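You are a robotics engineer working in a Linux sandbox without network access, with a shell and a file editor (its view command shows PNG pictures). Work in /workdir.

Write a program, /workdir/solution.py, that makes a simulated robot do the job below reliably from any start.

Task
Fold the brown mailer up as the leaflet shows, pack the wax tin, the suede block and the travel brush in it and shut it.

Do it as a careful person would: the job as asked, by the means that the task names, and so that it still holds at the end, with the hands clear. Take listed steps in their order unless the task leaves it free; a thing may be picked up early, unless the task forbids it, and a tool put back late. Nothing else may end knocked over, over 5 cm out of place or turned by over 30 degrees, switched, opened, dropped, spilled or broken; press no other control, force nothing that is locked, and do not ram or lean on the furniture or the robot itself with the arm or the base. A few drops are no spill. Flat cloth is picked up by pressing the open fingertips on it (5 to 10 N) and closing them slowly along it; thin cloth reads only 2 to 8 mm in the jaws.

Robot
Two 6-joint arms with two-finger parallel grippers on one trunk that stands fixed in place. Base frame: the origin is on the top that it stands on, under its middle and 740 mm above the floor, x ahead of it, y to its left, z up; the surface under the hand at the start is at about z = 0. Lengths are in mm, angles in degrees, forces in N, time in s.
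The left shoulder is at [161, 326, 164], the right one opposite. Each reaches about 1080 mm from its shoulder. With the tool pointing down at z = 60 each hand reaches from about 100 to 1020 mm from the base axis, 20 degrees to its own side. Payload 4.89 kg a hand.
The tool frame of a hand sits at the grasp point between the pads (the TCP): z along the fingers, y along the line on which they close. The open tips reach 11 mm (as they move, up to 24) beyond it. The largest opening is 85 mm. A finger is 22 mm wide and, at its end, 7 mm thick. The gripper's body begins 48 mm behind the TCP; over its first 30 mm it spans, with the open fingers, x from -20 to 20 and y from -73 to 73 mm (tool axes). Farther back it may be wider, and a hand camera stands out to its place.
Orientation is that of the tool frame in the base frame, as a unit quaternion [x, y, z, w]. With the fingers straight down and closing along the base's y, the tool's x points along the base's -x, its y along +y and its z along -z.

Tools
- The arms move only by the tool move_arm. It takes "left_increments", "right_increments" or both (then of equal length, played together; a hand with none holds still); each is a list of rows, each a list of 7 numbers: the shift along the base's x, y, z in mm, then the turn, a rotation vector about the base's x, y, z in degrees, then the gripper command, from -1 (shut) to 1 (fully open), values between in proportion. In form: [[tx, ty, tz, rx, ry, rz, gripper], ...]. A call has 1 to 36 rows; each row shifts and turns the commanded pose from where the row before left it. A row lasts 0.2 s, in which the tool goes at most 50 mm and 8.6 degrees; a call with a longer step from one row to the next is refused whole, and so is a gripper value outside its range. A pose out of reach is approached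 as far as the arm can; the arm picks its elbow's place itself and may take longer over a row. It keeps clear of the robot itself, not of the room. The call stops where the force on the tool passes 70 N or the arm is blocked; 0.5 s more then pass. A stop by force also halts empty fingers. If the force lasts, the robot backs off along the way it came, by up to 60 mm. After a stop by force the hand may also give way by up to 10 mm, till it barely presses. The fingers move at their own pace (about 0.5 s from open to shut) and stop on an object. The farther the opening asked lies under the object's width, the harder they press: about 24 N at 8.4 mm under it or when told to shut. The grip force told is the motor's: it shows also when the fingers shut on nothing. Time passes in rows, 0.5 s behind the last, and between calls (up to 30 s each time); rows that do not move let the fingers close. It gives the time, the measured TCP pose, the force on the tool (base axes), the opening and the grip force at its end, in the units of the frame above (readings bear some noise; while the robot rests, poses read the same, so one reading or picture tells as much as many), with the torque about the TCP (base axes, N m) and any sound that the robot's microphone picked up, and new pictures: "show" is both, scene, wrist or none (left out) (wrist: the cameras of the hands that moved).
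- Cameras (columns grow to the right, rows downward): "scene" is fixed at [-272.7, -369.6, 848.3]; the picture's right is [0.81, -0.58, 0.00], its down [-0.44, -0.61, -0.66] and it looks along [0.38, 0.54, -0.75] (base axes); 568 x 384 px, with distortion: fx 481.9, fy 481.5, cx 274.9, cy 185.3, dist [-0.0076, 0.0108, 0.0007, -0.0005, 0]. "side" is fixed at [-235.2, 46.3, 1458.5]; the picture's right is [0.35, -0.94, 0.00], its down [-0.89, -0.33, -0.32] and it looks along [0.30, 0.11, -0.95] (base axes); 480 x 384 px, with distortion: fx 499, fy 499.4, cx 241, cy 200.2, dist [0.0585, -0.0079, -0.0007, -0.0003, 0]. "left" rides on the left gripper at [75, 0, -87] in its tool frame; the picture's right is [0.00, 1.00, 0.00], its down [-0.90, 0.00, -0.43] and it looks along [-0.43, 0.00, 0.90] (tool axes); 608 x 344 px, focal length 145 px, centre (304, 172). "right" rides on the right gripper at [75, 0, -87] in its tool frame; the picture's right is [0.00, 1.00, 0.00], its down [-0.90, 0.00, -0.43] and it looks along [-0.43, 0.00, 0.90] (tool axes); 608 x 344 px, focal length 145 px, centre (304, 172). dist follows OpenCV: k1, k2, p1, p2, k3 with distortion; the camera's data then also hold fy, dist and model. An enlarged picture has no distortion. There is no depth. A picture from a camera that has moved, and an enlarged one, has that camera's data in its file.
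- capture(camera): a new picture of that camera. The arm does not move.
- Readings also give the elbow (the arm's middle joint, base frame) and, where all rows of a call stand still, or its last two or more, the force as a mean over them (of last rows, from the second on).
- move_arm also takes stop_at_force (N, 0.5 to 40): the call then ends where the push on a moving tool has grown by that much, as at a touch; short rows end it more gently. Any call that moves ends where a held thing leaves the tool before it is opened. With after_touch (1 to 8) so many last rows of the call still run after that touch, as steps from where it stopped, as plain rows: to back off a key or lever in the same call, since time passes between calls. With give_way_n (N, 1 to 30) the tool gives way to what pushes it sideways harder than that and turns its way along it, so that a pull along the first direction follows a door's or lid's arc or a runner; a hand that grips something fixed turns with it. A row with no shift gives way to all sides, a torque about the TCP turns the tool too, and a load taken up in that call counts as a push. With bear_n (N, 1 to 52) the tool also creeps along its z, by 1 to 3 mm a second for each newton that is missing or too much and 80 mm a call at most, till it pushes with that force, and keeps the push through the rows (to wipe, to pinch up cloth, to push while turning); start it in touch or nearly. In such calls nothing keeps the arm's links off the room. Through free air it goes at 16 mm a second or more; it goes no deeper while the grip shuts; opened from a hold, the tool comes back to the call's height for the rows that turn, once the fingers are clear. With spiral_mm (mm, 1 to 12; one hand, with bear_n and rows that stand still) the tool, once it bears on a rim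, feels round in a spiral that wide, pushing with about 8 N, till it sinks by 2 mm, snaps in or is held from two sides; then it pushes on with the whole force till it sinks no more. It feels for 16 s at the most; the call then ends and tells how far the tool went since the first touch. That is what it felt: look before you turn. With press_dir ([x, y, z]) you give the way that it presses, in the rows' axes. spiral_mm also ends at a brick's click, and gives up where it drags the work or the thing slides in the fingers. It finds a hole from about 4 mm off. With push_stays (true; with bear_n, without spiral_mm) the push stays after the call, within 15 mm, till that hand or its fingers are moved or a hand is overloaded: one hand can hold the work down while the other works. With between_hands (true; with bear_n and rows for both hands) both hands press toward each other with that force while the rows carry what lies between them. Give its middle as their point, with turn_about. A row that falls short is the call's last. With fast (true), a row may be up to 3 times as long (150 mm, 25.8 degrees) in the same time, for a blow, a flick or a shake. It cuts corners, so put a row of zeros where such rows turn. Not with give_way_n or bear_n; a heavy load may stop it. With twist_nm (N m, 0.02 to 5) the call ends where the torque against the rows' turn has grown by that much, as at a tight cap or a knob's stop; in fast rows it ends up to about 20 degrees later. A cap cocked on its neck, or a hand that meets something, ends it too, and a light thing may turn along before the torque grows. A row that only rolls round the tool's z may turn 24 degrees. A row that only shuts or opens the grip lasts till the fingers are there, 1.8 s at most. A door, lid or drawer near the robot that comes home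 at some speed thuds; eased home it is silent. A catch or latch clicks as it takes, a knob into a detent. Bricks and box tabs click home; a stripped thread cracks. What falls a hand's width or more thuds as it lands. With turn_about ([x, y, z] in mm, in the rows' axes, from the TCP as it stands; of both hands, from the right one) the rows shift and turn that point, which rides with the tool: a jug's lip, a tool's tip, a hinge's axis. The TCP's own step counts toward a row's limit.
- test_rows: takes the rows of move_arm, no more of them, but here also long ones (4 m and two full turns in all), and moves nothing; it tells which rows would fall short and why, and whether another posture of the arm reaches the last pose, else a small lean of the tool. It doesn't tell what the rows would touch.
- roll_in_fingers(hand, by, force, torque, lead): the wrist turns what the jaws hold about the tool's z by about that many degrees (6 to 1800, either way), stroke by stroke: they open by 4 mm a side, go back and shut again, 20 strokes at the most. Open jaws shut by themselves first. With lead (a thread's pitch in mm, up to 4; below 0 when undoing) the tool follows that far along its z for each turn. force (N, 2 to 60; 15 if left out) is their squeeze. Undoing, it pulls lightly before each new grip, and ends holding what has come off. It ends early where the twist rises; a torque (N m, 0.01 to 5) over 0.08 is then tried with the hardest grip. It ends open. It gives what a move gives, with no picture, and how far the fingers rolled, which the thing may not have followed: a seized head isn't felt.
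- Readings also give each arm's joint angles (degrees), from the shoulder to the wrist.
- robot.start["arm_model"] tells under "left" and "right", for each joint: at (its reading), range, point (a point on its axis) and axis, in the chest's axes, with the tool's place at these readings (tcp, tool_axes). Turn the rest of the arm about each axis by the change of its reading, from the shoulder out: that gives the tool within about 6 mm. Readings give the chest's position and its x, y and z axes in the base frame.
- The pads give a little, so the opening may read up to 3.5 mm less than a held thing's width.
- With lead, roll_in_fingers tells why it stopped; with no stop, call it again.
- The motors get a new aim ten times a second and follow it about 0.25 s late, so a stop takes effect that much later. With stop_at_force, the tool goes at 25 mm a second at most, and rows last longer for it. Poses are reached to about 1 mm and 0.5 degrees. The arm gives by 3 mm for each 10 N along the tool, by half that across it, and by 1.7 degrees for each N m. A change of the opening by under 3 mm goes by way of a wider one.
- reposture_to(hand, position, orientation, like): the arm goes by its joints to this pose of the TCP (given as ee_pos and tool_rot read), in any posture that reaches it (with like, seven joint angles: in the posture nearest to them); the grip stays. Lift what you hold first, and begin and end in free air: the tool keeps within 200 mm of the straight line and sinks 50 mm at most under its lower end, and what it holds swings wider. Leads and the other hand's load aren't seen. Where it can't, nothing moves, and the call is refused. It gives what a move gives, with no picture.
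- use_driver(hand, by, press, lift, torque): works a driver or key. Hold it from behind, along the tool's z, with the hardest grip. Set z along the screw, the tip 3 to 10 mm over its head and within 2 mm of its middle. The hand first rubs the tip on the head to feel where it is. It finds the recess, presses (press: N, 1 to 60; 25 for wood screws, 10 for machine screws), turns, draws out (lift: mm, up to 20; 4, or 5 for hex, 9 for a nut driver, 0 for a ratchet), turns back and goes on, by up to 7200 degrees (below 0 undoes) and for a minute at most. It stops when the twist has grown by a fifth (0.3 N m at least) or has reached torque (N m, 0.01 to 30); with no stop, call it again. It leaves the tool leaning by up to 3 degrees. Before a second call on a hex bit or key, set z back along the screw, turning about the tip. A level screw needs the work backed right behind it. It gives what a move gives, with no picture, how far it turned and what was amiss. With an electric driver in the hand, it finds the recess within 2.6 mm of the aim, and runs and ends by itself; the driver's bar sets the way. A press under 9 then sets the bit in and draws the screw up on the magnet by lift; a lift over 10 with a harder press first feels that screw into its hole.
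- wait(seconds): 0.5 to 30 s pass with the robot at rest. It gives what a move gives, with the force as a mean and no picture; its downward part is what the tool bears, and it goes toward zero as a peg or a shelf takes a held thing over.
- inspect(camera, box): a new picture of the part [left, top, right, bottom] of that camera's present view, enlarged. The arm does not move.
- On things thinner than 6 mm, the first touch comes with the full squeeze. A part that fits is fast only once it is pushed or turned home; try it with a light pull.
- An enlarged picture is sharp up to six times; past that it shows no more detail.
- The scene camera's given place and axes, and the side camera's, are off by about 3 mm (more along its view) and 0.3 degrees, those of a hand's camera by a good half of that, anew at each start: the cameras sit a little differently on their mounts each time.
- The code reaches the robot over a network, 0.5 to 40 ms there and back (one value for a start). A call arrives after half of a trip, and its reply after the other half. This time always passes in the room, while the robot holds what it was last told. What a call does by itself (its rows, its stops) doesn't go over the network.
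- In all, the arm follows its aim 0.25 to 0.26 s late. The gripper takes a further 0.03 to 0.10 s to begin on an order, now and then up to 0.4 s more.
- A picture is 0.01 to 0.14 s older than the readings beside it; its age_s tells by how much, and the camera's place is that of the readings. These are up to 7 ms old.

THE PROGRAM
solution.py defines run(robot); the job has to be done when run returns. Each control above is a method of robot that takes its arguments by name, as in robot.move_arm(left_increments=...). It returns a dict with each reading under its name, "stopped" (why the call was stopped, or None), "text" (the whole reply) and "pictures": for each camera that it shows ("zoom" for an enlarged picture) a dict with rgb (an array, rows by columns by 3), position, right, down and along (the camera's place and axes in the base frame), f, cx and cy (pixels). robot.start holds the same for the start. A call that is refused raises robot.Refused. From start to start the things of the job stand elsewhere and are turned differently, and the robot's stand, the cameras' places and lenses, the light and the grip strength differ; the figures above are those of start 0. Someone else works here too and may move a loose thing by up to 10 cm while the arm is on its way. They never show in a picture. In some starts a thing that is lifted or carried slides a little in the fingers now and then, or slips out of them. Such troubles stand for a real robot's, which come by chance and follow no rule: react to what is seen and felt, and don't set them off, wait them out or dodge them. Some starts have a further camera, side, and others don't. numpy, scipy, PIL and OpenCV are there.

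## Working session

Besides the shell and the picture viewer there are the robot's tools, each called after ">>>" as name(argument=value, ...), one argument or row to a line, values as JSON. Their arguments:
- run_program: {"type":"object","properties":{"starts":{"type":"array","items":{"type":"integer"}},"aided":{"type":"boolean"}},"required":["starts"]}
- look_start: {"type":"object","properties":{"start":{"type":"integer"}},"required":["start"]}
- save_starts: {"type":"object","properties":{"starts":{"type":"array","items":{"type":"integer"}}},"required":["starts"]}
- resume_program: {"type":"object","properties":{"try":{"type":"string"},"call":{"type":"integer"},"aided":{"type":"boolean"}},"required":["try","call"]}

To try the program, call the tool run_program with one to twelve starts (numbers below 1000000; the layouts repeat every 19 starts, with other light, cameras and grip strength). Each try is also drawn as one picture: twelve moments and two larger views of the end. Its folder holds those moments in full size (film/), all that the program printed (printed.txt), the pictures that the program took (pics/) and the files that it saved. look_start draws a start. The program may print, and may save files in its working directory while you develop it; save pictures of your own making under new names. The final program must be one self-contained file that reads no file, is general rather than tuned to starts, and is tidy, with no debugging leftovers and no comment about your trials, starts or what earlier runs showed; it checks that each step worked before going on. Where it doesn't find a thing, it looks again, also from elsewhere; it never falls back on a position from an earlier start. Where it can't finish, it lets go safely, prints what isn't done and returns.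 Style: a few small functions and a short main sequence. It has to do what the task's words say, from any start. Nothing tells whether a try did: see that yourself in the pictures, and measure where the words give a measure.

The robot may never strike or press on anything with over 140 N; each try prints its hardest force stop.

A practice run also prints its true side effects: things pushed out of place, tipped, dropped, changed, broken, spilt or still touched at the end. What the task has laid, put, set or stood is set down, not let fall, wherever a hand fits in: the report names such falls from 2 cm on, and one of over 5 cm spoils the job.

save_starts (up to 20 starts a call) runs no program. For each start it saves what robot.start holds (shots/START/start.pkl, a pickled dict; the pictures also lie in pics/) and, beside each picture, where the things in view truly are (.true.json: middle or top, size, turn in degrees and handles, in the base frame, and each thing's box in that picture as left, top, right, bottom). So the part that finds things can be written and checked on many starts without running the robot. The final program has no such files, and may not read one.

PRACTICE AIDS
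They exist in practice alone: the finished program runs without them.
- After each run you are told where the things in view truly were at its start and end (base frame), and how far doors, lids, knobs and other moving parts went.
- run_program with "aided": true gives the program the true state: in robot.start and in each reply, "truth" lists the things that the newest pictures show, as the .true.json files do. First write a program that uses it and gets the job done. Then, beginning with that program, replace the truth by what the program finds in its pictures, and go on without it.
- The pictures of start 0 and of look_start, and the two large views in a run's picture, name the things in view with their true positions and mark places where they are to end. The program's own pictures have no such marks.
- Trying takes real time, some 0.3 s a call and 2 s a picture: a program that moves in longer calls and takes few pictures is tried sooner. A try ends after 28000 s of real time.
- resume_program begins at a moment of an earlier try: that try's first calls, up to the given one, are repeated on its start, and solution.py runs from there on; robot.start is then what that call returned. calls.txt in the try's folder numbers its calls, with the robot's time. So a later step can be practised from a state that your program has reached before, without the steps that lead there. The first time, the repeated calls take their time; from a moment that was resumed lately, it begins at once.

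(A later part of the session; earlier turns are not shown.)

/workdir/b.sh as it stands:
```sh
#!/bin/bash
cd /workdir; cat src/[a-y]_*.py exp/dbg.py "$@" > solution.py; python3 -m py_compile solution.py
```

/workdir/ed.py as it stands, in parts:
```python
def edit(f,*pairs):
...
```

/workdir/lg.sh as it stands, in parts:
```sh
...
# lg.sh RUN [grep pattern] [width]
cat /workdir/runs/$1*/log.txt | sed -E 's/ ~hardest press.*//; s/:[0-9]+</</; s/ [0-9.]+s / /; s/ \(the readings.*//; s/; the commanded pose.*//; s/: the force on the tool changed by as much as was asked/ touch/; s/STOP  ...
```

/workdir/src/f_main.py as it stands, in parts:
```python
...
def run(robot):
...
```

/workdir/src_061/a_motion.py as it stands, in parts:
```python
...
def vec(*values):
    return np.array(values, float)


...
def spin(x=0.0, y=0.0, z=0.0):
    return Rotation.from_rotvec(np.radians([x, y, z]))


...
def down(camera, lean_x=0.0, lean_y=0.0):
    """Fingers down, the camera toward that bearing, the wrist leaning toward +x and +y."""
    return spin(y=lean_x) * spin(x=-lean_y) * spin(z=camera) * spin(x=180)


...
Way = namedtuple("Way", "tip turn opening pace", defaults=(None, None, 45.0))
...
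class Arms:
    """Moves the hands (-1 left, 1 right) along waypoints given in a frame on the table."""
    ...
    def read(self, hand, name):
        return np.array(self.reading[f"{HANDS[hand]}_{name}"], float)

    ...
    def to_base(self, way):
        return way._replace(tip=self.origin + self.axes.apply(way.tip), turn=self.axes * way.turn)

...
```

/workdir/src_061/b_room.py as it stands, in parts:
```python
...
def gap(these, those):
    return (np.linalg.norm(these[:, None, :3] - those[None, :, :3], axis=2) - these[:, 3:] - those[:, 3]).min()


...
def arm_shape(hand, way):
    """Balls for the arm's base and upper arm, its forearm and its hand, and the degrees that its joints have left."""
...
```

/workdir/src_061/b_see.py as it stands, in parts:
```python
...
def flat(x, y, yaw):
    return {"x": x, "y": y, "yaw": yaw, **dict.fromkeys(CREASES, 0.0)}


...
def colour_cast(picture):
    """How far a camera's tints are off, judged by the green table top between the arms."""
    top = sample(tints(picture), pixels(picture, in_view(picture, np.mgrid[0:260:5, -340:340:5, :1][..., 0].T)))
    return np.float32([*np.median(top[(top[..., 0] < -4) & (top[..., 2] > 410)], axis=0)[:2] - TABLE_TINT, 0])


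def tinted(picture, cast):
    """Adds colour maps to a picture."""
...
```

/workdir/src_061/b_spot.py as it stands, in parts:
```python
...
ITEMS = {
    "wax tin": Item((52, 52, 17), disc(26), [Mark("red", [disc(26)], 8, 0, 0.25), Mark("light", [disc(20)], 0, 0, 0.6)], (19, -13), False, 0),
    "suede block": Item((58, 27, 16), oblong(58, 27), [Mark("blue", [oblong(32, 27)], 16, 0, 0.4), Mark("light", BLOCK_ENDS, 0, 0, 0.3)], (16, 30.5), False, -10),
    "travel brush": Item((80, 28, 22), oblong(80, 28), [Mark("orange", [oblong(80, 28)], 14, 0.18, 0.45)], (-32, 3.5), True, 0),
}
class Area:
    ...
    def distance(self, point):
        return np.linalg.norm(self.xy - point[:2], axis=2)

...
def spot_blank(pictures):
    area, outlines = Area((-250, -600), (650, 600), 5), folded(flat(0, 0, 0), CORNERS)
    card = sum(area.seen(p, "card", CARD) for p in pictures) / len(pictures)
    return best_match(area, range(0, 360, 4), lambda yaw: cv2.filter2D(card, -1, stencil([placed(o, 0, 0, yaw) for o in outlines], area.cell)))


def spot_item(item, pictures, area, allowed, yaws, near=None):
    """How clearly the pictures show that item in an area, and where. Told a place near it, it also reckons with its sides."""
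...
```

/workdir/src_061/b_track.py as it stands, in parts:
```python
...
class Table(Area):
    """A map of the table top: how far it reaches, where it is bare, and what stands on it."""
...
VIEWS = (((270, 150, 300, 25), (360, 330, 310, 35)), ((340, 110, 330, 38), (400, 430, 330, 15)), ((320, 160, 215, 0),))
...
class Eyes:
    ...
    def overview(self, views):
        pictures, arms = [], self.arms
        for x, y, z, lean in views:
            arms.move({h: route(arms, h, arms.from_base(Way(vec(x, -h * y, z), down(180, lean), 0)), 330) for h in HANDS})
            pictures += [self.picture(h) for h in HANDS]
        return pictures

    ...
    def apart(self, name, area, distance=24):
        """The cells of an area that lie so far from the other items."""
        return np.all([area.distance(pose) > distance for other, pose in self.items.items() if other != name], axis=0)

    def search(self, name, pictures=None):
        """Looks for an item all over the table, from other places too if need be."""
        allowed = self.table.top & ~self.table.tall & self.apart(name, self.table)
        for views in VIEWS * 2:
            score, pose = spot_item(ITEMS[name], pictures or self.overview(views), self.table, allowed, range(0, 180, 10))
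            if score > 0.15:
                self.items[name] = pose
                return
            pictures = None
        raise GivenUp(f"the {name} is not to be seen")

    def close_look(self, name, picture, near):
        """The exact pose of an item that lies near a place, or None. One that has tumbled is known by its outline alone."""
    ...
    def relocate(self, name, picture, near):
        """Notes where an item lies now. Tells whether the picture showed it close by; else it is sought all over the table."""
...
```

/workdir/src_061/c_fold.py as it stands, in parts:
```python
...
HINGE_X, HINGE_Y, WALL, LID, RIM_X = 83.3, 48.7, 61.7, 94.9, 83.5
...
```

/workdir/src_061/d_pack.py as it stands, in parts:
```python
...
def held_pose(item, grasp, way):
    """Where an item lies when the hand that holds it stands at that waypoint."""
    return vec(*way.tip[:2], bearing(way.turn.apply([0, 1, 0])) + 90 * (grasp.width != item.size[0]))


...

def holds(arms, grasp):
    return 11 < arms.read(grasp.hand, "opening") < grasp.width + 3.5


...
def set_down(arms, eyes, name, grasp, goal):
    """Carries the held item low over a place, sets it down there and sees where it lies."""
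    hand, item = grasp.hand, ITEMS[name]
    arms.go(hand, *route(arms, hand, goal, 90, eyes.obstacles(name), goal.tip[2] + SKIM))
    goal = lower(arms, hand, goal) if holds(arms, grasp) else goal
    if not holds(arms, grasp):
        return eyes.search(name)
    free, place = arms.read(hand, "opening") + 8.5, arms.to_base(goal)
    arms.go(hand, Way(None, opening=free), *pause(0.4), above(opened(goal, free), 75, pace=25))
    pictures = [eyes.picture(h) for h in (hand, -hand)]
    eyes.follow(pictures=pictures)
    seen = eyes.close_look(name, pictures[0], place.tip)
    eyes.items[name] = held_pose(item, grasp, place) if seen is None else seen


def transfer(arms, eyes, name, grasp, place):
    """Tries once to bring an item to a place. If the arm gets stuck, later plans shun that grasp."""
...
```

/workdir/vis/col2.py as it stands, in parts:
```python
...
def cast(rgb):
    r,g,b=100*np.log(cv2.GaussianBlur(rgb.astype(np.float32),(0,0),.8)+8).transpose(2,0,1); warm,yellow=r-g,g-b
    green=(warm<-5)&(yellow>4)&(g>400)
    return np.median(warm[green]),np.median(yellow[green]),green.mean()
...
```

View /workdir/runs/062_start511/film.png

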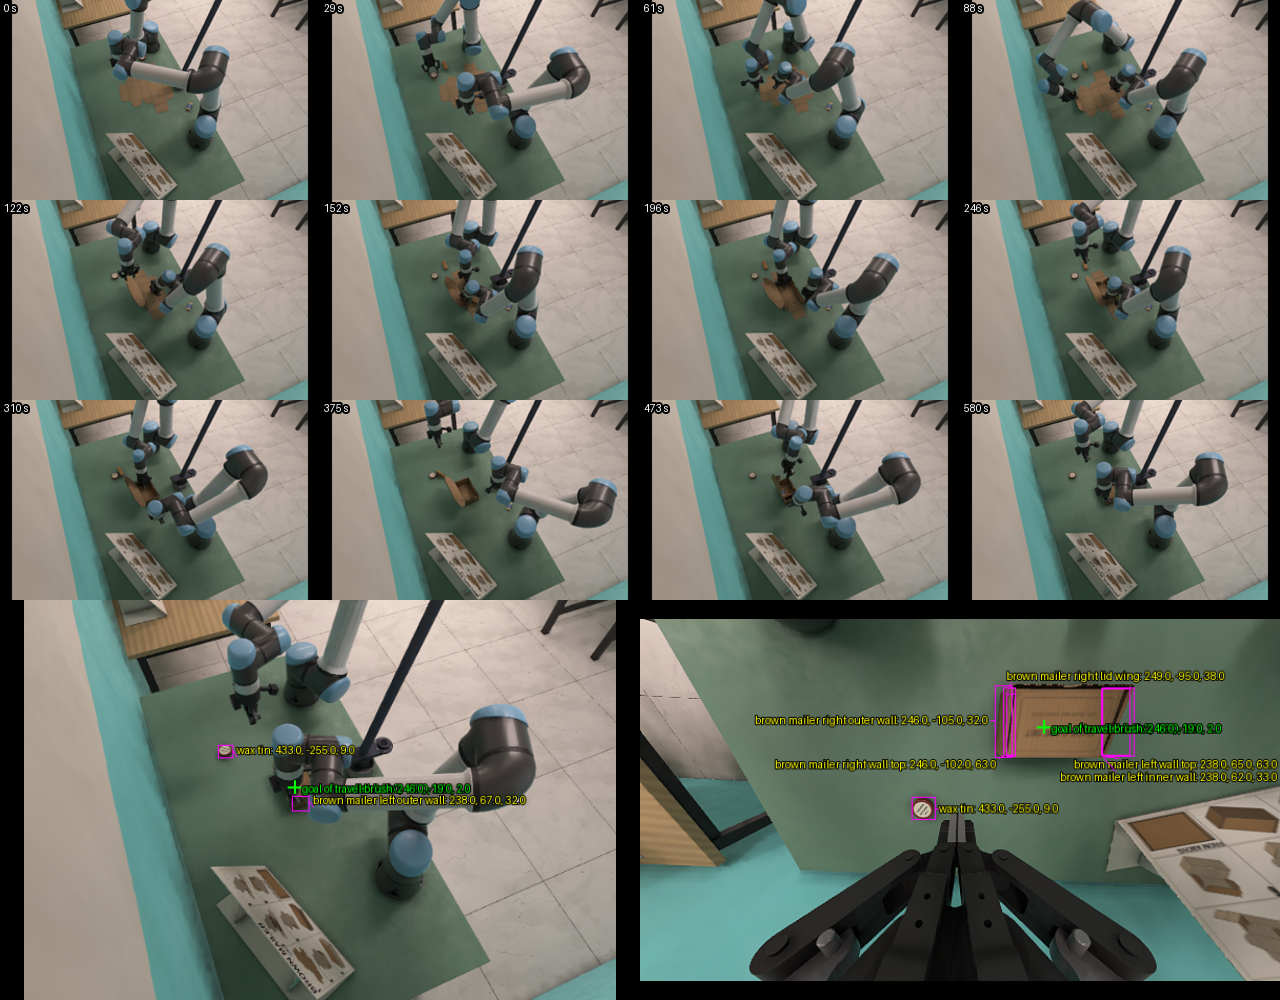

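```bash
cd /workdir && sed -n '120,140p' src/b_see.py && cat > vis/fp.py <<'E'
from common import *
from multiprocessing import Pool
def load(f):
    d=json.load(open(f[:-4]+'.json')); p={k:np.array(d[k],float) if k in('position','right','down','along') else d[k] for k in('position','right','down','along','f','cx','cy')}
    p['rgb']=cv2.imread(f)[...,::-1].copy(); p['cam']=f.split('_')[-1][:-4]; return p
def one(run):
    fs=[f for f in sorted(glob.glob(run+'/pics/*.png')) if '/000_' not in f]
    ps=[load(f) for f in fs[:4]]; cast={p['cam']:colour_cast(p) for p in ps[:2]}; ps=[tinted(p,cast[p['cam']]) for p in ps]
    sc,pose=spot_blank(ps); T=Table(ps,flat(*pose)); out=run[-14:]; found={}
    for name,it in ITEMS.items():
        al=T.top&~T.tall; s,p=spot_item(it,ps,T,al,range(0,180,10)); found[name]=(s,p)
    for name,it in ITEMS.items():
        al=T.top&~T.tall&np.all([T.distance(p)>90 for s,p in found.values()],0); s2,p2=spot_item(it,ps,T,al,range(0,180,10)); s3=max(spot_item(it,ps[k:k+2],T,al,range(0,180,10))[0] for k in (0,2))
        out+=f' | {found[name][0]:.2f} fp {s2:.2f} {s3:.2f} {p2[:2] if s2>.05 else ""}'
    return out
if __name__=='__main__':
    with Pool(6) as P:
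        for o in P.map(one,sorted(glob.glob('/workdir/runs/06[012]_*'))): print(o)
E
cd vis && time python3 fp.py; grep -h SEARCH ../runs/0[56]*/log.txt | grep -v survey | sed -E 's/:[0-9]+//' | cut -c1-150 | tail -50
```

```text
    table = ramp(green / np.median(np.append(green[green > 6], 20)), 0.3, 0.5)
    return {**picture, "card": card, "table": table, "thing": 1 - table, "red": ramp(warm - yellow, 8, 35),
            "blue": ramp(-yellow, 15, 40), "orange": ramp(warm + yellow + (g + warm - 480) / 5, 35, 95), "light": (g + warm) / 100}


def silhouette(picture, outlines):
    mask = np.zeros(picture["rgb"].shape[:2], np.uint8)
    for outline in outlines:
        seen, kept = in_view(picture, outline), []
        for a, b in zip(seen, np.roll(seen, -1, 0)):
            kept += [a] * int(a[2] > 8) + [a + (b - a) * (8 - a[2]) / (b[2] - a[2] + 1e-9)] * int((a[2] > 8) != (b[2] > 8))
        if kept:
            cv2.fillPoly(mask, [np.int32(8 * pixels(picture, np.array(kept)))], 1, shift=3)
    return mask


def agreement(shape, pictures):
    """Card pixels under a shape speak for it. Others speak more strongly against it, as other things are brown too."""
    outlines = folded(shape, CORNERS)
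    covered = np.concatenate([p["card"][silhouette(p, outlines) > 0] for p in pictures])
    return float(np.minimum(covered, 3 * covered).sum())
s/060_start435 | 0.36 fp 0.10 0.17 [-65.  90.] | 0.43 fp 0.00 0.00  | 0.45 fp 0.00 0.00 
s/060_start436 | 0.52 fp 0.14 0.21 [-65. -85.] | 0.64 fp 0.03 0.05  | 0.53 fp 0.00 0.00 
s/060_start454 | 0.28 fp 0.07 0.19 [-20.  35.] | 0.48 fp 0.00 0.00  | 0.34 fp 0.00 0.00 
s/060_start455 | 0.40 fp 0.06 0.14 [-65. -85.] | 0.50 fp 0.01 0.01  | 0.49 fp 0.00 0.00 
s/060_start473 | 0.48 fp 0.04 0.11  | 0.35 fp 0.00 0.00  | 0.47 fp 0.00 0.00 
s/060_start474 | 0.37 fp 0.07 0.12 [-15. -40.] | 0.45 fp 0.00 0.00  | 0.37 fp 0.00 0.00 
/061_start1007 | 0.35 fp 0.07 0.15 [-30.  70.] | 0.44 fp 0.04 0.06  | 0.47 fp 0.00 0.00 
/061_start1012 | 0.41 fp 0.07 0.13 [-20. -75.] | 0.42 fp 0.00 0.00  | 0.74 fp 0.00 0.00 
/061_start1013 | 0.33 fp 0.07 0.17 [-20. -75.] | 0.47 fp 0.00 0.00  | 0.50 fp 0.00 0.00 
/061_start1014 | 0.34 fp 0.06 0.12 [-20. -80.] | 0.34 fp 0.00 0.00  | 0.52 fp 0.00 0.00 
/061_start1015 | 0.30 fp 0.10 0.23 [-20. -35.] | 0.45 fp 0.00 0.00  | 0.19 fp 0.00 0.00 
/061_start1016 | 0.33 fp 0.09 0.14 [-20. -45.] | 0.49 fp 0.00 0.00  | 0.30 fp 0.00 0.00 
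/061_start1017 | 0.46 fp 0.07 0.11 [-55. -80.] | 0.56 fp 0.00 0.00  | 0.56 fp 0.00 0.00 
/061_start1018 | 0.56 fp 0.08 0.20 [-70. -35.] | 0.44 fp 0.03 0.04  | 0.63 fp 0.00 0.00 
/061_start1019 | 0.42 fp 0.06 0.12 [-25.  80.] | 0.48 fp 0.01 0.02  | 0.42 fp 0.00 0.00 
/061_start1022 | 0.47 fp 0.06 0.11 [-65. -40.] | 0.62 fp 0.01 0.02  | 0.69 fp 0.00 0.00 
/061_start1023 | 0.56 fp 0.10 0.21 [-75. -45.] | 0.69 fp 0.07 0.14 [-165.  -50.] | 0.78 fp 0.00 0.00 
/061_start1027 | 0.48 fp 0.08 0.15 [ 615. -435.] | 0.31 fp 0.00 0.00  | 0.59 fp 0.00 0.00 
/062_start1022 | 0.48 fp 0.06 0.12 [-65. -40.] | 0.61 fp 0.02 0.03  | 0.69 fp 0.00 0.00 
/062_start1027 | 0.47 fp 0.08 0.15 [ 610. -435.] | 0.31 fp 0.00 0.00  | 0.59 fp 0.00 0.00 
s/062_start496 | 0.53 fp 0.12 0.17 [-65.  90.] | 0.60 fp 0.03 0.07  | 0.41 fp 0.00 0.00 
s/062_start497 | 0.43 fp 0.09 0.15 [-60. -80.] | 0.42 fp 0.00 0.00  | 0.41 fp 0.00 0.00 
s/062_start498 | 0.41 fp 0.08 0.18 [  0. -35.] | 0.67 fp 0.00 0.00  | 0.54 fp 0.00 0.00 
s/062_start505 | 0.63 fp 0.10 0.22 [-75. -40.] | 0.56 fp 0.05 0.08 [-170.   20.] | 0.65 fp 0.00 0.00 
s/062_start507 | 0.54 fp 0.10 0.21 [  5. -35.] | 0.49 fp 0.00 0.00  | 0.46 fp 0.00 0.00 
s/062_start508 | 0.74 fp 0.15 0.30 [-75. -40.] | 0.73 fp 0.04 0.08  | 0.79 fp 0.00 0.00 
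s/062_start510 | 0.62 fp 0.12 0.26 [-75.  45.] | 0.64 fp 0.08 0.12 [-200.   75.] | 0.76 fp 0.00 0.00 
s/062_start511 | 0.36 fp 0.08 0.15 [-65. -80.] | 0.55 fp 0.00 0.00  | 0.45 fp 0.00 0.00 
s/062_start512 | 0.37 fp 0.09 0.15 [-20. -75.] | 0.56 fp 0.00 0.00  | 0.56 fp 0.00 0.00 
s/062_start513 | 0.53 fp 0.09 0.13 [-65. -85.] | 0.51 fp 0.00 0.00  | 0.75 fp 0.00 0.00 
357 SEARCH set_down<transfer p199 wax tin [ 335. -270.    0.] sc[0.4] err[-3.  6.  0.] z9
401 SEARCH set_down<transfer p215 wax tin [ 185. -170.    0.] sc[0.43] err[2. 5. 0.] z9
425 SEARCH set_down<transfer p227 suede block [180. 225.  90.] sc[0.46] err[-2.  1. -2.] z8
39 SEARCH set_down<transfer p21 wax tin [ 65. 150.   0.] sc[0.6] err[ 3. -4.  0.] z9
758 SEARCH set_down<transfer p400 travel brush [235. 380.  70.] sc[0.89] err[ 2. -5.  3.] z11
484 SEARCH set_down<transfer p279 wax tin [120. 275.   0.] sc[0.75] err[ 3. -3.  0.] z9
450 SEARCH set_down<transfer p260 wax tin [225. 165.   0.] sc[0.47] err[-1. -1.  0.] z9
597 SEARCH set_down<transfer p326 wax tin [205. 300.   0.] sc[0.63] err[ 2. -5.  0.] z9
416 SEARCH relocate<pick p229 travel brush [ 370. -235.  120.] sc[0.21] err[-4.  5.  1.] z14 tilt67
31 SEARCH set_down<transfer p20 travel brush [ 350. -195.  120.] sc[0.55] err[-4.  3.  1.] z11
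real	0m14.642s
user	0m27.819s
sys	0m0.570s
```

```bash
cd /workdir && cp -r src src_062 && PYTHONPATH=. python3 - <<'E'
from ed import edit
edit('d_pack.py',
('''def holds(arms, grasp):
    return 11 < arms.read(grasp.hand, "opening") < grasp.width + 3.5''','''def holds(arms, grasp):
    return -16 < arms.read(grasp.hand, "opening") - grasp.width < 3.5'''),
('''    """Carries the held item low over a place, sets it down there and sees where it lies."""''',
 '''    """Carries the held item low over a place, sets it down there and sees where it lies; it may have been lost on the way."""'''),
('''    seen = eyes.close_look(name, pictures[0], place.tip)
    eyes.items[name] = held_pose(item, grasp, place) if seen is None else seen
''','''    eyes.items[name] = held_pose(item, grasp, place)
    with suppress(GivenUp):
        eyes.relocate(name, pictures[0], place.tip)
'''))
edit('b_track.py',
('''        """Looks for an item all over the table, from other places too if need be."""
        allowed = self.table.top & ~self.table.tall & self.apart(name, self.table)
        for views in VIEWS * 2:
            score, pose = spot_item(ITEMS[name], pictures or self.overview(views), self.table, allowed, range(0, 180, 10))
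''','''        """Looks for an item all over the table, from other places too if need be. What shows round the mast counts less."""
        table = self.table
        likely = (table.top & ~table.tall & self.apart(name, table)) * np.where(table.distance((-40, 0)) < 105, 0.5, 1)
        for views in VIEWS * 2:
            score, pose = spot_item(ITEMS[name], pictures or self.overview(views), table, likely, range(0, 180, 10))
'''))
E
cat > vis/gap.py <<'E'
from common import *
class A: pass
a=Arms.__new__(Arms); a.origin=vec(241,-17,0); a.axes=spin(z=-87)
hand,end=1,-1
def way(out, into, z, lean_out, lean_y, swivel=0, pace=14):
    turn = down(-90 + hand * swivel, hand * lean_out, lean_y)
    return Way(vec(hand * (HINGE_X + out), end * (HINGE_Y - into), z), turn, 0, pace)
L=np.vstack(arm_shape(-1,a.to_base(Way(vec(-42,0,3),down(180,-14))))[:3])
for w in [way(32, -40, 10, 0, -10, 0, 25),way(29, 11, 10, 9, -11, 20), way(15, 29, 33, 12, 4),way(-8, 32, 33, 10, 2 - 8 * end), way(-19, 26, 27, 5, -16 * end),way(-27, 16, 12, 4, -16 * end, 0, 4)]:
    print(w.tip, gap(L,np.vstack(arm_shape(1,a.to_base(w))[:3])))
E
cd vis && python3 gap.py; cd ..; grep -h "passed its limit" runs/05[3-9]*/log.txt runs/06*/log.txt | grep -v FAILED | sed -E 's/ \(the readings.*//; s/; the commanded.*//; s/: the force.*//' | cut -c1-170; grep -h "hardest" runs/062*/printed.txt | head -12; grep -h "passed its limit" runs/062_start497/log.txt | head -1
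```

```text
[115.3 -88.7  10. ] 93.7773440122723
[112.3 -37.7  10. ] 99.96668818232769
[ 98.3 -19.7  33. ] 73.72005281356886
[ 75.3 -16.7  33. ] 46.34398391665711
[ 64.3 -22.7  27. ] 25.763997318369178
[ 56.3 -32.7  12. ] 17.29649027577129
218   c116 sweep_ear:1012<fold_ear lF[-1 -1 8] R[104 -27 23] e[-9.2 -14.1 -61.8] STOP stopped in row 8 (left hand)
178   c91 catch_edge:816<lift_flap lF[0 0 4] R[57 -113 0] e[3.4 -29.8 -48.9] STOP stopped in row 4 (left hand)
289   c156 roll_side:1081<roll_side R[210 27 12] e[127.2 -2.1 -12.4] STOP stopped in row 4 (left hand)
295   c171 push_home:1088<roll_side L[-84 -18 16] e[-0.5 0. -70.1] o30.1 rF[0 0 3] STOP stopped in row 2 (right hand)
432   c238 roll_side:1114<roll_side L[-68 16 43] e[15. -13.1 19.4] o21.1 rF[1 1 3] STOP stopped in row 25 (left hand)
112   c54 slide_blank:1496<fetch_blank R[33 -49 2] e[-28.3 84.5 0.6] STOP stopped in row 9 (right hand)
137   c78 lead:921<lead_over lF[0 -1 3] R[29 138 163] e[-0.9 150.5 -16.8] o6.5 STOP stopped in row 13 (left hand)
95   c58 press:787<grab_flap L[26 132 5] e[-0.9 -2.8 -8.7] STOP stopped in row 1 (left hand)
179   c106 sweep_ear:1034<fold_ear lF[-2 2 3] R[73 -17 29] e[-40.8 -4. -55.6] STOP stopped in row 12 (left hand)
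184   c105 sweep_ear:1034<fold_ear lF[0 1 2] R[109 -33 15] e[-3.9 -20.2 -69.8] STOP stopped in row 7 (left hand)
165   c79 catch_edge:840<lift_flap lF[1 0 5] R[-31 -127 0] e[-0.6 -0.5 3.2] STOP stopped in row 4 (right hand)
356   c211 roll_side:1131<fold_side L[-73 22 30] e[9.9 -7.2 6. ] o13.1 STOP stopped in row 26 (right hand)
184   c105 sweep_ear:1034<fold_ear lF[0 1 2] R[109 -33 15] e[-3.9 -20.2 -69.8] STOP stopped in row 7 (left hand): the force on the tool passed its limit at 70 N (the readings are from after the stop); the commanded pose is now the measured one
```

```bash
cd /workdir && ./b.sh && python3 -c "import ast;ast.parse(open('solution.py').read())"
```

```text
(no output)
```

>>> run_program(
  starts=[511,600,601,602,603,604,605,606,607,608,609,610],
  aided=true,
)

```text
start 511: the program ran to its end; ended at 575 s after 297 calls; force stops 0; side effects: none; picture: runs/063_start511/film.png
truly, at the start (base frame, mm): brown mailer middle [170.0, -51.0, 1.0], turned -98.0 degrees; wax tin middle [170.0, -331.0, 9.0], turned -122.0 degrees; brown mailer inside top [174.0, -51.0, 2.0], turned -98.0 degrees; suede block middle [19.0, 195.0, 8.0], turned 42.0 degrees; travel brush middle [317.0, -308.0, 11.0], turned 89.0 degrees; brown mailer tuck flap middle [401.0, -85.0, 1.0], turned to -0.0 degrees (shut 90.0, open 0.0); brown mailer lid middle [326.0, -74.0, 1.0], turned to -0.0 degrees (shut 90.0, open 0.0); brown mailer left lid wing middle [342.0, 25.0, 1.0], turned to 0.0 degrees (shut 90.0, open 0.0); brown mailer back wall middle [249.0, -63.0, 1.0], turned to -0.0 degrees (shut 90.0, open 0.0); brown mailer right lid wing middle [312.0, -173.0, 1.0], turned to 0.0 degrees (shut 90.0, open 0.0); brown mailer left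 back ear middle [262.0, 41.0, 1.0], turned to 0.0 degrees (shut 90.0, open 0.0); brown mailer right back ear middle [232.0, -166.0, 1.0], turned to 0.0 degrees (shut 90.0, open 0.0); brown mailer left outer wall middle [187.0, 65.0, 1.0], turned to -0.0 degrees (shut 90.0, open 0.0); brown mailer left wall top middle [192.0, 98.0, 1.0], turned to -0.0 degrees (shut 90.0, open 0.0); brown mailer right outer wall middle [153.0, -167.0, 1.0], turned to -0.0 degrees (shut 90.0, open 0.0); brown mailer left inner wall middle [197.0, 130.0, 1.0], turned to -0.0 degrees (shut 90.0, open 0.0)
truly, at the end (base frame, mm): brown mailer middle [254.0, -7.0, 1.0], turned -87.0 degrees; wax tin middle [244.0, -37.0, 11.0], turned 25.0 degrees; brown mailer inside top [258.0, -7.0, 2.0], turned -87.0 degrees; suede block middle [285.0, -19.0, 10.0], turned -86.0 degrees; brown mailer left wall top middle [249.0, 77.0, 63.0], turned to 85.4 degrees (shut 90.0, open 0.0); brown mailer right wall top middle [259.0, -91.0, 63.0], turned to 83.5 degrees (shut 90.0, open 0.0); brown mailer left back ear middle [276.0, 78.0, 30.0], turned to 89.4 degrees (shut 90.0, open 0.0); brown mailer right back ear middle [286.0, -89.0, 30.0], turned to 89.4 degrees (shut 90.0, open 0.0); brown mailer left lid wing middle [251.0, 70.0, 38.0], turned to 92.6 degrees (shut 90.0, open 0.0); brown mailer right lid wing middle [260.0, -83.0, 38.0], turned to 92.9 degrees (shut 90.0, open 0.0); brown mailer left outer wall middle [248.0, 79.0, 32.0], turned to 89.6 degrees (shut 90.0, open 0.0); brown mailer left inner wall middle [249.0, 74.0, 33.0], turned to 93.9 degrees (shut 90.0, open 0.0); brown mailer right outer wall middle [259.0, -93.0, 32.0], turned to 89.6 degrees (shut 90.0, open 0.0);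 brown mailer right inner wall middle [258.0, -88.0, 33.0], turned to 95.8 degrees (shut 90.0, open 0.0); brown mailer left front ear middle [221.0, 75.0, 31.0], turned to 89.4 degrees (shut 90.0, open 0.0); brown mailer right front ear middle [230.0, -92.0, 31.0], turned to 89.4 degrees (shut 90.0, open 0.0)
truly, parts that move: brown mailer tuck flap turns from 90 (shut) to 0 (open) degrees: -0 at the start, -0 to 111.4 on the way, 86.5 at the end; brown mailer lid turns from 90 (shut) to 0 (open) degrees: -0 at the start, -75.7 to 93.1 on the way, 92.9 at the end; brown mailer left lid wing turns from 90 (shut) to 0 (open) degrees: 0 at the start, 0 to 172 on the way, 92.6 at the end; brown mailer back wall turns from 90 (shut) to 0 (open) degrees: -0 at the start, -0.1 to 148.8 on the way, 89.5 at the end; brown mailer right lid wing turns from 90 (shut) to 0 (open) degrees: 0 at the start, 0 to 172 on the way, 92.9 at the end; brown mailer left back ear turns from 90 (shut) to 0 (open) degrees: 0 at the start, -26.2 to 142 on the way, 89.4 at the end; brown mailer right back ear turns from 90 (shut) to 0 (open) degrees: 0 at the start, -26.2 to 145 on the way, 89.4 at the end; brown mailer left outer wall turns from 90 (shut) to 0 (open) degrees: -0 at the start, -0 to 90.4 on the way, 89.6 at the end
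The mailer is folded, packed and shut.

start 600: the program ran to its end; ended at 707 s after 375 calls; force stops 0; side effects: none; picture: runs/063_start600/film.png
truly, at the start (base frame, mm): brown mailer middle [222.0, -91.0, 1.0], turned 87.0 degrees; wax tin middle [122.0, 287.0, 9.0], turned 106.0 degrees; brown mailer inside top [218.0, -90.0, 2.0], turned 87.0 degrees; suede block middle [248.0, -439.0, 8.0], turned 70.0 degrees; travel brush middle [22.0, 124.0, 11.0], turned 173.0 degrees; brown mailer left front ear middle [295.0, -199.0, 1.0], turned to -0.0 degrees (shut 90.0, open 0.0); brown mailer right front ear middle [305.0, 10.0, 1.0], turned to -0.0 degrees (shut 90.0, open 0.0); brown mailer left inner wall middle [213.0, -273.0, 1.0], turned to -0.0 degrees (shut 90.0, open 0.0); brown mailer left wall top middle [215.0, -241.0, 1.0], turned to -0.0 degrees (shut 90.0, open 0.0); brown mailer left outer wall middle [216.0, -208.0, 1.0], turned to -0.0 degrees (shut 90.0, open 0.0); brown mailer front wall middle [301.0, -95.0, 1.0], turned to -0.0 degrees (shut 90.0, open 0.0)
truly, at the end (base frame, mm): brown mailer middle [248.0, -20.0, 1.0], turned -90.0 degrees; wax tin middle [237.0, -47.0, 11.0], turned -91.0 degrees; brown mailer inside top [252.0, -20.0, 2.0], turned -90.0 degrees; suede block middle [281.0, -38.0, 10.0], turned 90.0 degrees; travel brush middle [251.0, 11.0, 13.0], turned 180.0 degrees; brown mailer left wall top middle [248.0, 64.0, 63.0], turned to 84.8 degrees (shut 90.0, open 0.0); brown mailer right wall top middle [248.0, -104.0, 63.0], turned to 83.6 degrees (shut 90.0, open 0.0); brown mailer left back ear middle [276.0, 64.0, 31.0], turned to 89.4 degrees (shut 90.0, open 0.0); brown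 mailer left lid wing middle [251.0, 56.0, 38.0], turned to 92.5 degrees (shut 90.0, open 0.0); brown mailer right back ear middle [276.0, -104.0, 31.0], turned to 89.4 degrees (shut 90.0, open 0.0); brown mailer left outer wall middle [248.0, 66.0, 32.0], turned to 89.6 degrees (shut 90.0, open 0.0); brown mailer left inner wall middle [248.0, 61.0, 33.0], turned to 94.5 degrees (shut 90.0, open 0.0); brown mailer right lid wing middle [251.0, -97.0, 38.0], turned to 92.4 degrees (shut 90.0, open 0.0); brown mailer right outer wall middle [248.0, -106.0, 32.0], turned to 89.6 degrees (shut 90.0, open 0.0); brown mailer right inner wall middle [248.0, -101.0, 33.0], turned to 95.7 degrees (shut 90.0, open 0.0); brown mailer left front ear middle [219.0, 64.0, 31.0], turned to 89.4 degrees (shut 90.0, open 0.0)
truly, parts that move: brown mailer left front ear turns from 90 (shut) to 0 (open) degrees: -0 at the start, -24.9 to 91.7 on the way, 89.4 at the end; brown mailer right front ear turns from 90 (shut) to 0 (open) degrees: -0 at the start, -24.9 to 93.5 on the way, 89.4 at the end; brown mailer left inner wall turns from 90 (shut) to 0 (open) degrees: -0 at the start, -0.4 to 125.5 on the way, 94.5 at the end; brown mailer left wall top turns from 90 (shut) to 0 (open) degrees: -0 at the start, -0 to 88 on the way, 84.8 at the end; brown mailer left outer wall turns from 90 (shut) to 0 (open) degrees: -0 at the start, -0 to 90.4 on the way, 89.6 at the end; brown mailer front wall turns from 90 (shut) to 0 (open) degrees: -0 at the start, -0 to 148.2 on the way, 88 at the end; brown mailer right inner wall turns from 90 (shut) to 0 (open) degrees: -0 at the start, -0.6 to 125.4 on the way, 95.7 at the end; brown mailer right wall top turns from 90 (shut) to 0 (open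) degrees: -0 at the start, -0 to 88.1 on the way, 83.6 at the end
The mailer is folded, packed and shut.

start 601: the program ran to its end; ended at 715 s after 390 calls; force stops 0; side effects: none; picture: runs/063_start601/film.png
truly, at the start (base frame, mm): brown mailer middle [184.0, 44.0, 1.0], turned -92.0 degrees; wax tin middle [62.0, -213.0, 9.0], turned 104.0 degrees; brown mailer inside top [188.0, 43.0, 2.0], turned -92.0 degrees; suede block middle [199.0, 245.0, 10.0], turned 164.0 degrees; travel brush middle [187.0, -145.0, 13.0], turned 49.0 degrees; mailer leaflet middle [445.0, 458.0, 133.0], turned -94.0 degrees; brown mailer left lid wing middle [345.0, 139.0, 1.0], turned to 0.0 degrees (shut 90.0, open 0.0); brown mailer tuck flap middle [417.0, 36.0, 1.0], turned to -0.0 degrees (shut 90.0, open 0.0); brown mailer right lid wing middle [339.0, -62.0, 1.0], turned to 0.0 degrees (shut 90.0, open 0.0); brown mailer lid middle [342.0, 38.0, 1.0], turned to -0.0 degrees (shut 90.0, open 0.0); brown mailer left back ear middle [265.0, 145.0, 1.0], turned to 0.0 degrees (shut 90.0, open 0.0); brown mailer right back ear middle [258.0, -63.0, 1.0], turned to 0.0 degrees (shut 90.0, open 0.0)
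truly, at the end (base frame, mm): brown mailer middle [260.0, -23.0, 1.0], turned -85.0 degrees; wax tin middle [252.0, -51.0, 11.0], turned -85.0 degrees; brown mailer inside top [264.0, -23.0, 2.0], turned -85.0 degrees; suede block middle [290.0, -36.0, 10.0], turned 95.0 degrees; travel brush middle [261.0, 9.0, 13.0], turned -177.0 degrees; brown mailer left wall top middle [252.0, 60.0, 63.0], turned to 90.3 degrees (shut 90.0, open 0.0); brown mailer right wall top middle [267.0, -107.0, 63.0], turned to 86.6 degrees (shut 90.0, open 0.0); brown mailer right back ear middle [294.0, -104.0, 30.0], turned to 89.4 degrees (shut 90.0, open 0.0); brown mailer left back ear middle [280.0, 62.0, 30.0], turned to 89.4 degrees (shut 90.0, open 0.0); brown mailer left lid wing middle [254.0, 53.0, 38.0], turned to 93.1 degrees (shut 90.0, open 0.0); brown mailer right lid wing middle [268.0, -99.0, 38.0], turned to 92.5 degrees (shut 90.0, open 0.0); brown mailer left outer wall middle [252.0, 63.0, 32.0], turned to 89.6 degrees (shut 90.0, open 0.0); brown mailer right outer wall middle [267.0, -109.0, 32.0], turned to 89.6 degrees (shut 90.0, open 0.0); brown mailer right inner wall middle [267.0, -104.0, 33.0], turned to 92.8 degrees (shut 90.0, open 0.0); brown mailer left inner wall middle [253.0, 57.0, 33.0], turned to 89.0 degrees (shut 90.0, open 0.0); brown mailer left front ear middle [224.0, 58.0, 31.0], turned to 89.4 degrees (shut 90.0, open 0.0)
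truly, parts that move: brown mailer left lid wing turns from 90 (shut) to 0 (open) degrees: 0 at the start, 0 to 172 on the way, 93.1 at the end; brown mailer tuck flap turns from 90 (shut) to 0 (open) degrees: -0 at the start, -0 to 114.1 on the way, 87.7 at the end; brown mailer right lid wing turns from 90 (shut) to 0 (open) degrees: 0 at the start, 0 to 172 on the way, 92.5 at the end; brown mailer lid turns from 90 (shut) to 0 (open) degrees: -0 at the start, -73.1 to 91.9 on the way, 91.8 at the end; brown mailer left back ear turns from 90 (shut) to 0 (open) degrees: 0 at the start, -23.8 to 146.7 on the way, 89.4 at the end; brown mailer right back ear turns from 90 (shut) to 0 (open) degrees: 0 at the start, -23.8 to 145.7 on the way, 89.4 at the end; brown mailer left outer wall turns from 90 (shut) to 0 (open) degrees: -0 at the start, -0 to 90.4 on the way, 89.6 at the end; brown mailer left wall top turns from 90 (shut) to 0 (open) degrees: -0 at the start, -0.1 to 93.1 on the way, 90.3 at the end
The mailer is folded, packed and shut.

start 602: the program ran to its end; ended at 595 s after 312 calls; force stops 0; side effects: none; picture: runs/063_start602/film.png
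truly, at the start (base frame, mm): brown mailer middle [153.0, -58.0, 1.0], turned -120.0 degrees; wax tin middle [310.0, -226.0, 11.0], turned 14.0 degrees; brown mailer inside top [156.0, -60.0, 2.0], turned -120.0 degrees; suede block middle [115.0, 152.0, 8.0], turned -87.0 degrees; travel brush middle [112.0, -213.0, 13.0], turned 33.0 degrees; brown mailer left lid wing middle [340.0, -51.0, 1.0], turned to 0.0 degrees (shut 90.0, open 0.0); brown mailer tuck flap middle [354.0, -176.0, 1.0], turned to -0.0 degrees (shut 90.0, open 0.0); brown mailer left back ear middle [273.0, -7.0, 1.0], turned to 0.0 degrees (shut 90.0, open 0.0); brown mailer right lid wing middle [239.0, -225.0, 1.0], turned to 0.0 degrees (shut 90.0, open 0.0); brown mailer lid middle [289.0, -138.0, 1.0], turned to -0.0 degrees (shut 90.0, open 0.0); brown mailer left inner wall middle [245.0, 100.0, 1.0], turned to -0.0 degrees (shut 90.0, open 0.0)
truly, at the end (base frame, mm): brown mailer middle [239.0, -25.0, 1.0], turned -90.0 degrees; wax tin middle [222.0, -51.0, 11.0], turned -77.0 degrees; brown mailer inside top [243.0, -25.0, 2.0], turned -90.0 degrees; suede block middle [271.0, -40.0, 10.0], turned 92.0 degrees; travel brush middle [244.0, 6.0, 13.0], turned -178.0 degrees; brown mailer right wall top middle [239.0, -109.0, 63.0], turned to 84.7 degrees (shut 90.0, open 0.0); brown mailer left wall top middle [238.0, 59.0, 63.0], turned to 87.2 degrees (shut 90.0, open 0.0); brown mailer right back ear middle [267.0, -108.0, 31.0], turned to 89.4 degrees (shut 90.0, open 0.0); brown mailer left back ear middle [266.0, 59.0, 31.0], turned to 89.4 degrees (shut 90.0, open 0.0); brown mailer right lid wing middle [241.0, -101.0, 39.0], turned to 92.7 degrees (shut 90.0,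 open 0.0); brown mailer left lid wing middle [241.0, 52.0, 39.0], turned to 92.4 degrees (shut 90.0, open 0.0); brown mailer right outer wall middle [239.0, -111.0, 32.0], turned to 89.6 degrees (shut 90.0, open 0.0); brown mailer left outer wall middle [238.0, 61.0, 32.0], turned to 89.6 degrees (shut 90.0, open 0.0); brown mailer right inner wall middle [239.0, -106.0, 33.0], turned to 94.6 degrees (shut 90.0, open 0.0); brown mailer left inner wall middle [238.0, 56.0, 33.0], turned to 92.1 degrees (shut 90.0, open 0.0); brown mailer right front ear middle [211.0, -108.0, 31.0], turned to 89.4 degrees (shut 90.0, open 0.0)
truly, parts that move: brown mailer left lid wing turns from 90 (shut) to 0 (open) degrees: 0 at the start, 0 to 172 on the way, 92.4 at the end; brown mailer tuck flap turns from 90 (shut) to 0 (open) degrees: -0 at the start, -0 to 110.3 on the way, 87.3 at the end; brown mailer left back ear turns from 90 (shut) to 0 (open) degrees: 0 at the start, -27.7 to 146.3 on the way, 89.4 at the end; brown mailer right lid wing turns from 90 (shut) to 0 (open) degrees: 0 at the start, 0 to 172 on the way, 92.7 at the end; brown mailer lid turns from 90 (shut) to 0 (open) degrees: -0 at the start, -77.3 to 92.6 on the way, 92.1 at the end; brown mailer left inner wall turns from 90 (shut) to 0 (open) degrees: -0 at the start, -0.2 to 125.3 on the way, 92.1 at the end; brown mailer back wall turns from 90 (shut) to 0 (open) degrees: -0 at the start, -0.1 to 149.8 on the way, 88.7 at the end; brown mailer left wall top turns from 90 (shut) to 0 (open) degrees: -0 at the start, -0 to 89.6 on the way, 87.2 at the end
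The mailer is folded, packed and shut.

start 603: the program ran to its end; ended at 699 s after 374 calls; force stops 0; side effects: none; picture: runs/063_start603/film.png
truly, at the start (base frame, mm): brown mailer middle [154.0, -6.0, 1.0], turned 109.0 degrees; wax tin middle [117.0, 281.0, 9.0], turned -142.0 degrees; brown mailer inside top [150.0, -7.0, 2.0], turned 109.0 degrees; suede block middle [189.0, -296.0, 8.0], turned 42.0 degrees; travel brush middle [212.0, 389.0, 11.0], turned 12.0 degrees; brown mailer left front ear middle [261.0, -80.0, 1.0], turned to -0.0 degrees (shut 90.0, open 0.0)
truly, at the end (base frame, mm): brown mailer middle [258.0, -11.0, 1.0], turned -96.0 degrees; wax tin middle [244.0, -44.0, 11.0], turned 56.0 degrees; brown mailer inside top [262.0, -11.0, 2.0], turned -96.0 degrees; suede block middle [285.0, -36.0, 10.0], turned -90.0 degrees; travel brush middle [268.0, 18.0, 13.0], turned 175.0 degrees; brown mailer left wall top middle [267.0, 72.0, 63.0], turned to 85.6 degrees (shut 90.0, open 0.0); brown mailer right wall top middle [249.0, -94.0, 63.0], turned to 92.0 degrees (shut 90.0, open 0.0); brown mailer left back ear middle [293.0, 70.0, 30.0], turned to 89.4 degrees (shut 90.0, open 0.0); brown mailer left lid wing middle [266.0, 65.0, 39.0], turned to 92.8 degrees (shut 90.0, open 0.0); brown mailer right back ear middle [276.0, -97.0, 30.0], turned to 89.4 degrees (shut 90.0, open 0.0); brown mailer right lid wing middle [250.0, -87.0, 39.0], turned to 92.9 degrees (shut 90.0, open 0.0); brown mailer left outer wall middle [267.0, 75.0, 32.0], turned to 89.6 degrees (shut 90.0, open 0.0); brown mailer left inner wall middle [266.0, 70.0, 33.0], turned to 93.7 degrees (shut 90.0, open 0.0);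 brown mailer right outer wall middle [249.0, -96.0, 32.0], turned to 89.6 degrees (shut 90.0, open 0.0); brown mailer right inner wall middle [250.0, -91.0, 33.0], turned to 87.4 degrees (shut 90.0, open 0.0); brown mailer left front ear middle [239.0, 75.0, 31.0], turned to 89.4 degrees (shut 90.0, open 0.0)
truly, parts that move: brown mailer left front ear turns from 90 (shut) to 0 (open) degrees: -0 at the start, -26.7 to 91.8 on the way, 89.4 at the end; brown mailer left inner wall turns from 90 (shut) to 0 (open) degrees: -0 at the start, -0 to 125.3 on the way, 93.7 at the end; brown mailer left wall top turns from 90 (shut) to 0 (open) degrees: -0 at the start, -0 to 88.2 on the way, 85.6 at the end; brown mailer left outer wall turns from 90 (shut) to 0 (open) degrees: -0 at the start, -0 to 90.4 on the way, 89.6 at the end; brown mailer right front ear turns from 90 (shut) to 0 (open) degrees: -0 at the start, -26.7 to 95 on the way, 89.4 at the end; brown mailer front wall turns from 90 (shut) to 0 (open) degrees: 0 at the start, 0 to 148.9 on the way, 89.2 at the end; brown mailer left back ear turns from 90 (shut) to 0 (open) degrees: 0 at the start, -23.5 to 146.9 on the way, 89.4 at the end; brown mailer right outer wall turns from 90 (shut) to 0 (open) degrees: -0 at the start, -0 to 90.4 on the way, 89.6 at the end
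The mailer is folded, packed and shut.

start 604: the program ran to its end; ended at 751 s after 398 calls; force stops 0; side effects: none; picture: runs/063_start604/film.png
truly, at the start (base frame, mm): brown mailer middle [102.0, -136.0, 1.0], turned 89.0 degrees; wax tin middle [225.0, 109.0, 9.0], turned -31.0 degrees; brown mailer inside top [98.0, -136.0, 2.0], turned 89.0 degrees; suede block middle [264.0, -401.0, 8.0], turned -141.0 degrees; travel brush middle [34.0, 151.0, 11.0], turned -175.0 degrees; brown mailer left front ear middle [179.0, -241.0, 1.0], turned to -0.0 degrees (shut 90.0, open 0.0); brown mailer left inner wall middle [101.0, -319.0, 1.0], turned to -0.0 degrees (shut 90.0, open 0.0); brown mailer left wall top middle [101.0, -286.0, 1.0], turned to -0.0 degrees (shut 90.0, open 0.0); brown mailer right front ear middle [181.0, -32.0, 1.0], turned to -0.0 degrees (shut 90.0, open 0.0)
truly, at the end (base frame, mm): brown mailer middle [252.0, -20.0, 1.0], turned -89.0 degrees; wax tin middle [241.0, -45.0, 11.0], turned 111.0 degrees; brown mailer inside top [256.0, -20.0, 2.0], turned -89.0 degrees; suede block middle [286.0, -35.0, 10.0], turned -91.0 degrees; travel brush middle [259.0, 9.0, 13.0], turned 1.0 degrees; brown mailer right wall top middle [253.0, -104.0, 63.0], turned to 84.7 degrees (shut 90.0, open 0.0); brown mailer left wall top middle [251.0, 63.0, 63.0], turned to 85.9 degrees (shut 90.0, open 0.0); brown mailer right back ear middle [281.0, -104.0, 31.0], turned to 89.4 degrees (shut 90.0, open 0.0); brown mailer right lid wing middle [255.0, -97.0, 40.0], turned to 92.7 degrees (shut 90.0, open 0.0); brown mailer left back ear middle [279.0, 64.0, 31.0], turned to 89.4 degrees (shut 90.0, open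 0.0); brown mailer right outer wall middle [253.0, -106.0, 32.0], turned to 89.6 degrees (shut 90.0, open 0.0); brown mailer left lid wing middle [253.0, 56.0, 40.0], turned to 93.1 degrees (shut 90.0, open 0.0); brown mailer right inner wall middle [253.0, -101.0, 33.0], turned to 94.7 degrees (shut 90.0, open 0.0); brown mailer left outer wall middle [251.0, 66.0, 32.0], turned to 89.6 degrees (shut 90.0, open 0.0); brown mailer left inner wall middle [251.0, 61.0, 33.0], turned to 93.4 degrees (shut 90.0, open 0.0); brown mailer right front ear middle [226.0, -104.0, 30.0], turned to 89.4 degrees (shut 90.0, open 0.0)
truly, parts that move: brown mailer left front ear turns from 90 (shut) to 0 (open) degrees: -0 at the start, -27.7 to 91 on the way, 89.4 at the end; brown mailer left inner wall turns from 90 (shut) to 0 (open) degrees: -0 at the start, -0.5 to 125.4 on the way, 93.4 at the end; brown mailer left wall top turns from 90 (shut) to 0 (open) degrees: -0 at the start, -0 to 88.8 on the way, 85.9 at the end; brown mailer right front ear turns from 90 (shut) to 0 (open) degrees: -0 at the start, -27.7 to 94.4 on the way, 89.4 at the end; brown mailer front wall turns from 90 (shut) to 0 (open) degrees: 0 at the start, 0 to 150 on the way, 90 at the end; brown mailer left outer wall turns from 90 (shut) to 0 (open) degrees: -0 at the start, -0 to 90.4 on the way, 89.6 at the end; brown mailer right inner wall turns from 90 (shut) to 0 (open) degrees: -0 at the start, -0.4 to 125.6 on the way, 94.7 at the end; brown mailer right outer wall turns from 90 (shut) to 0 (open) degrees: -0 at the start, -0.1 to 90.4 on the way, 89.6 at the end
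The mailer is folded, packed and shut.

start 605: the program ran to its end; ended at 94 s after 63 calls; force stops 0; side effects: care block on the floor; care block was dropped, not set down; picture: runs/063_start605/film.png
truly, at the start (base frame, mm): brown mailer middle [39.0, -176.0, 1.0], turned 107.0 degrees; wax tin middle [5.0, 141.0, 9.0], turned 75.0 degrees; brown mailer inside top [35.0, -177.0, 2.0], turned 107.0 degrees; suede block middle [179.0, -364.0, 8.0], turned -18.0 degrees; travel brush middle [118.0, 247.0, 11.0], turned -10.0 degrees
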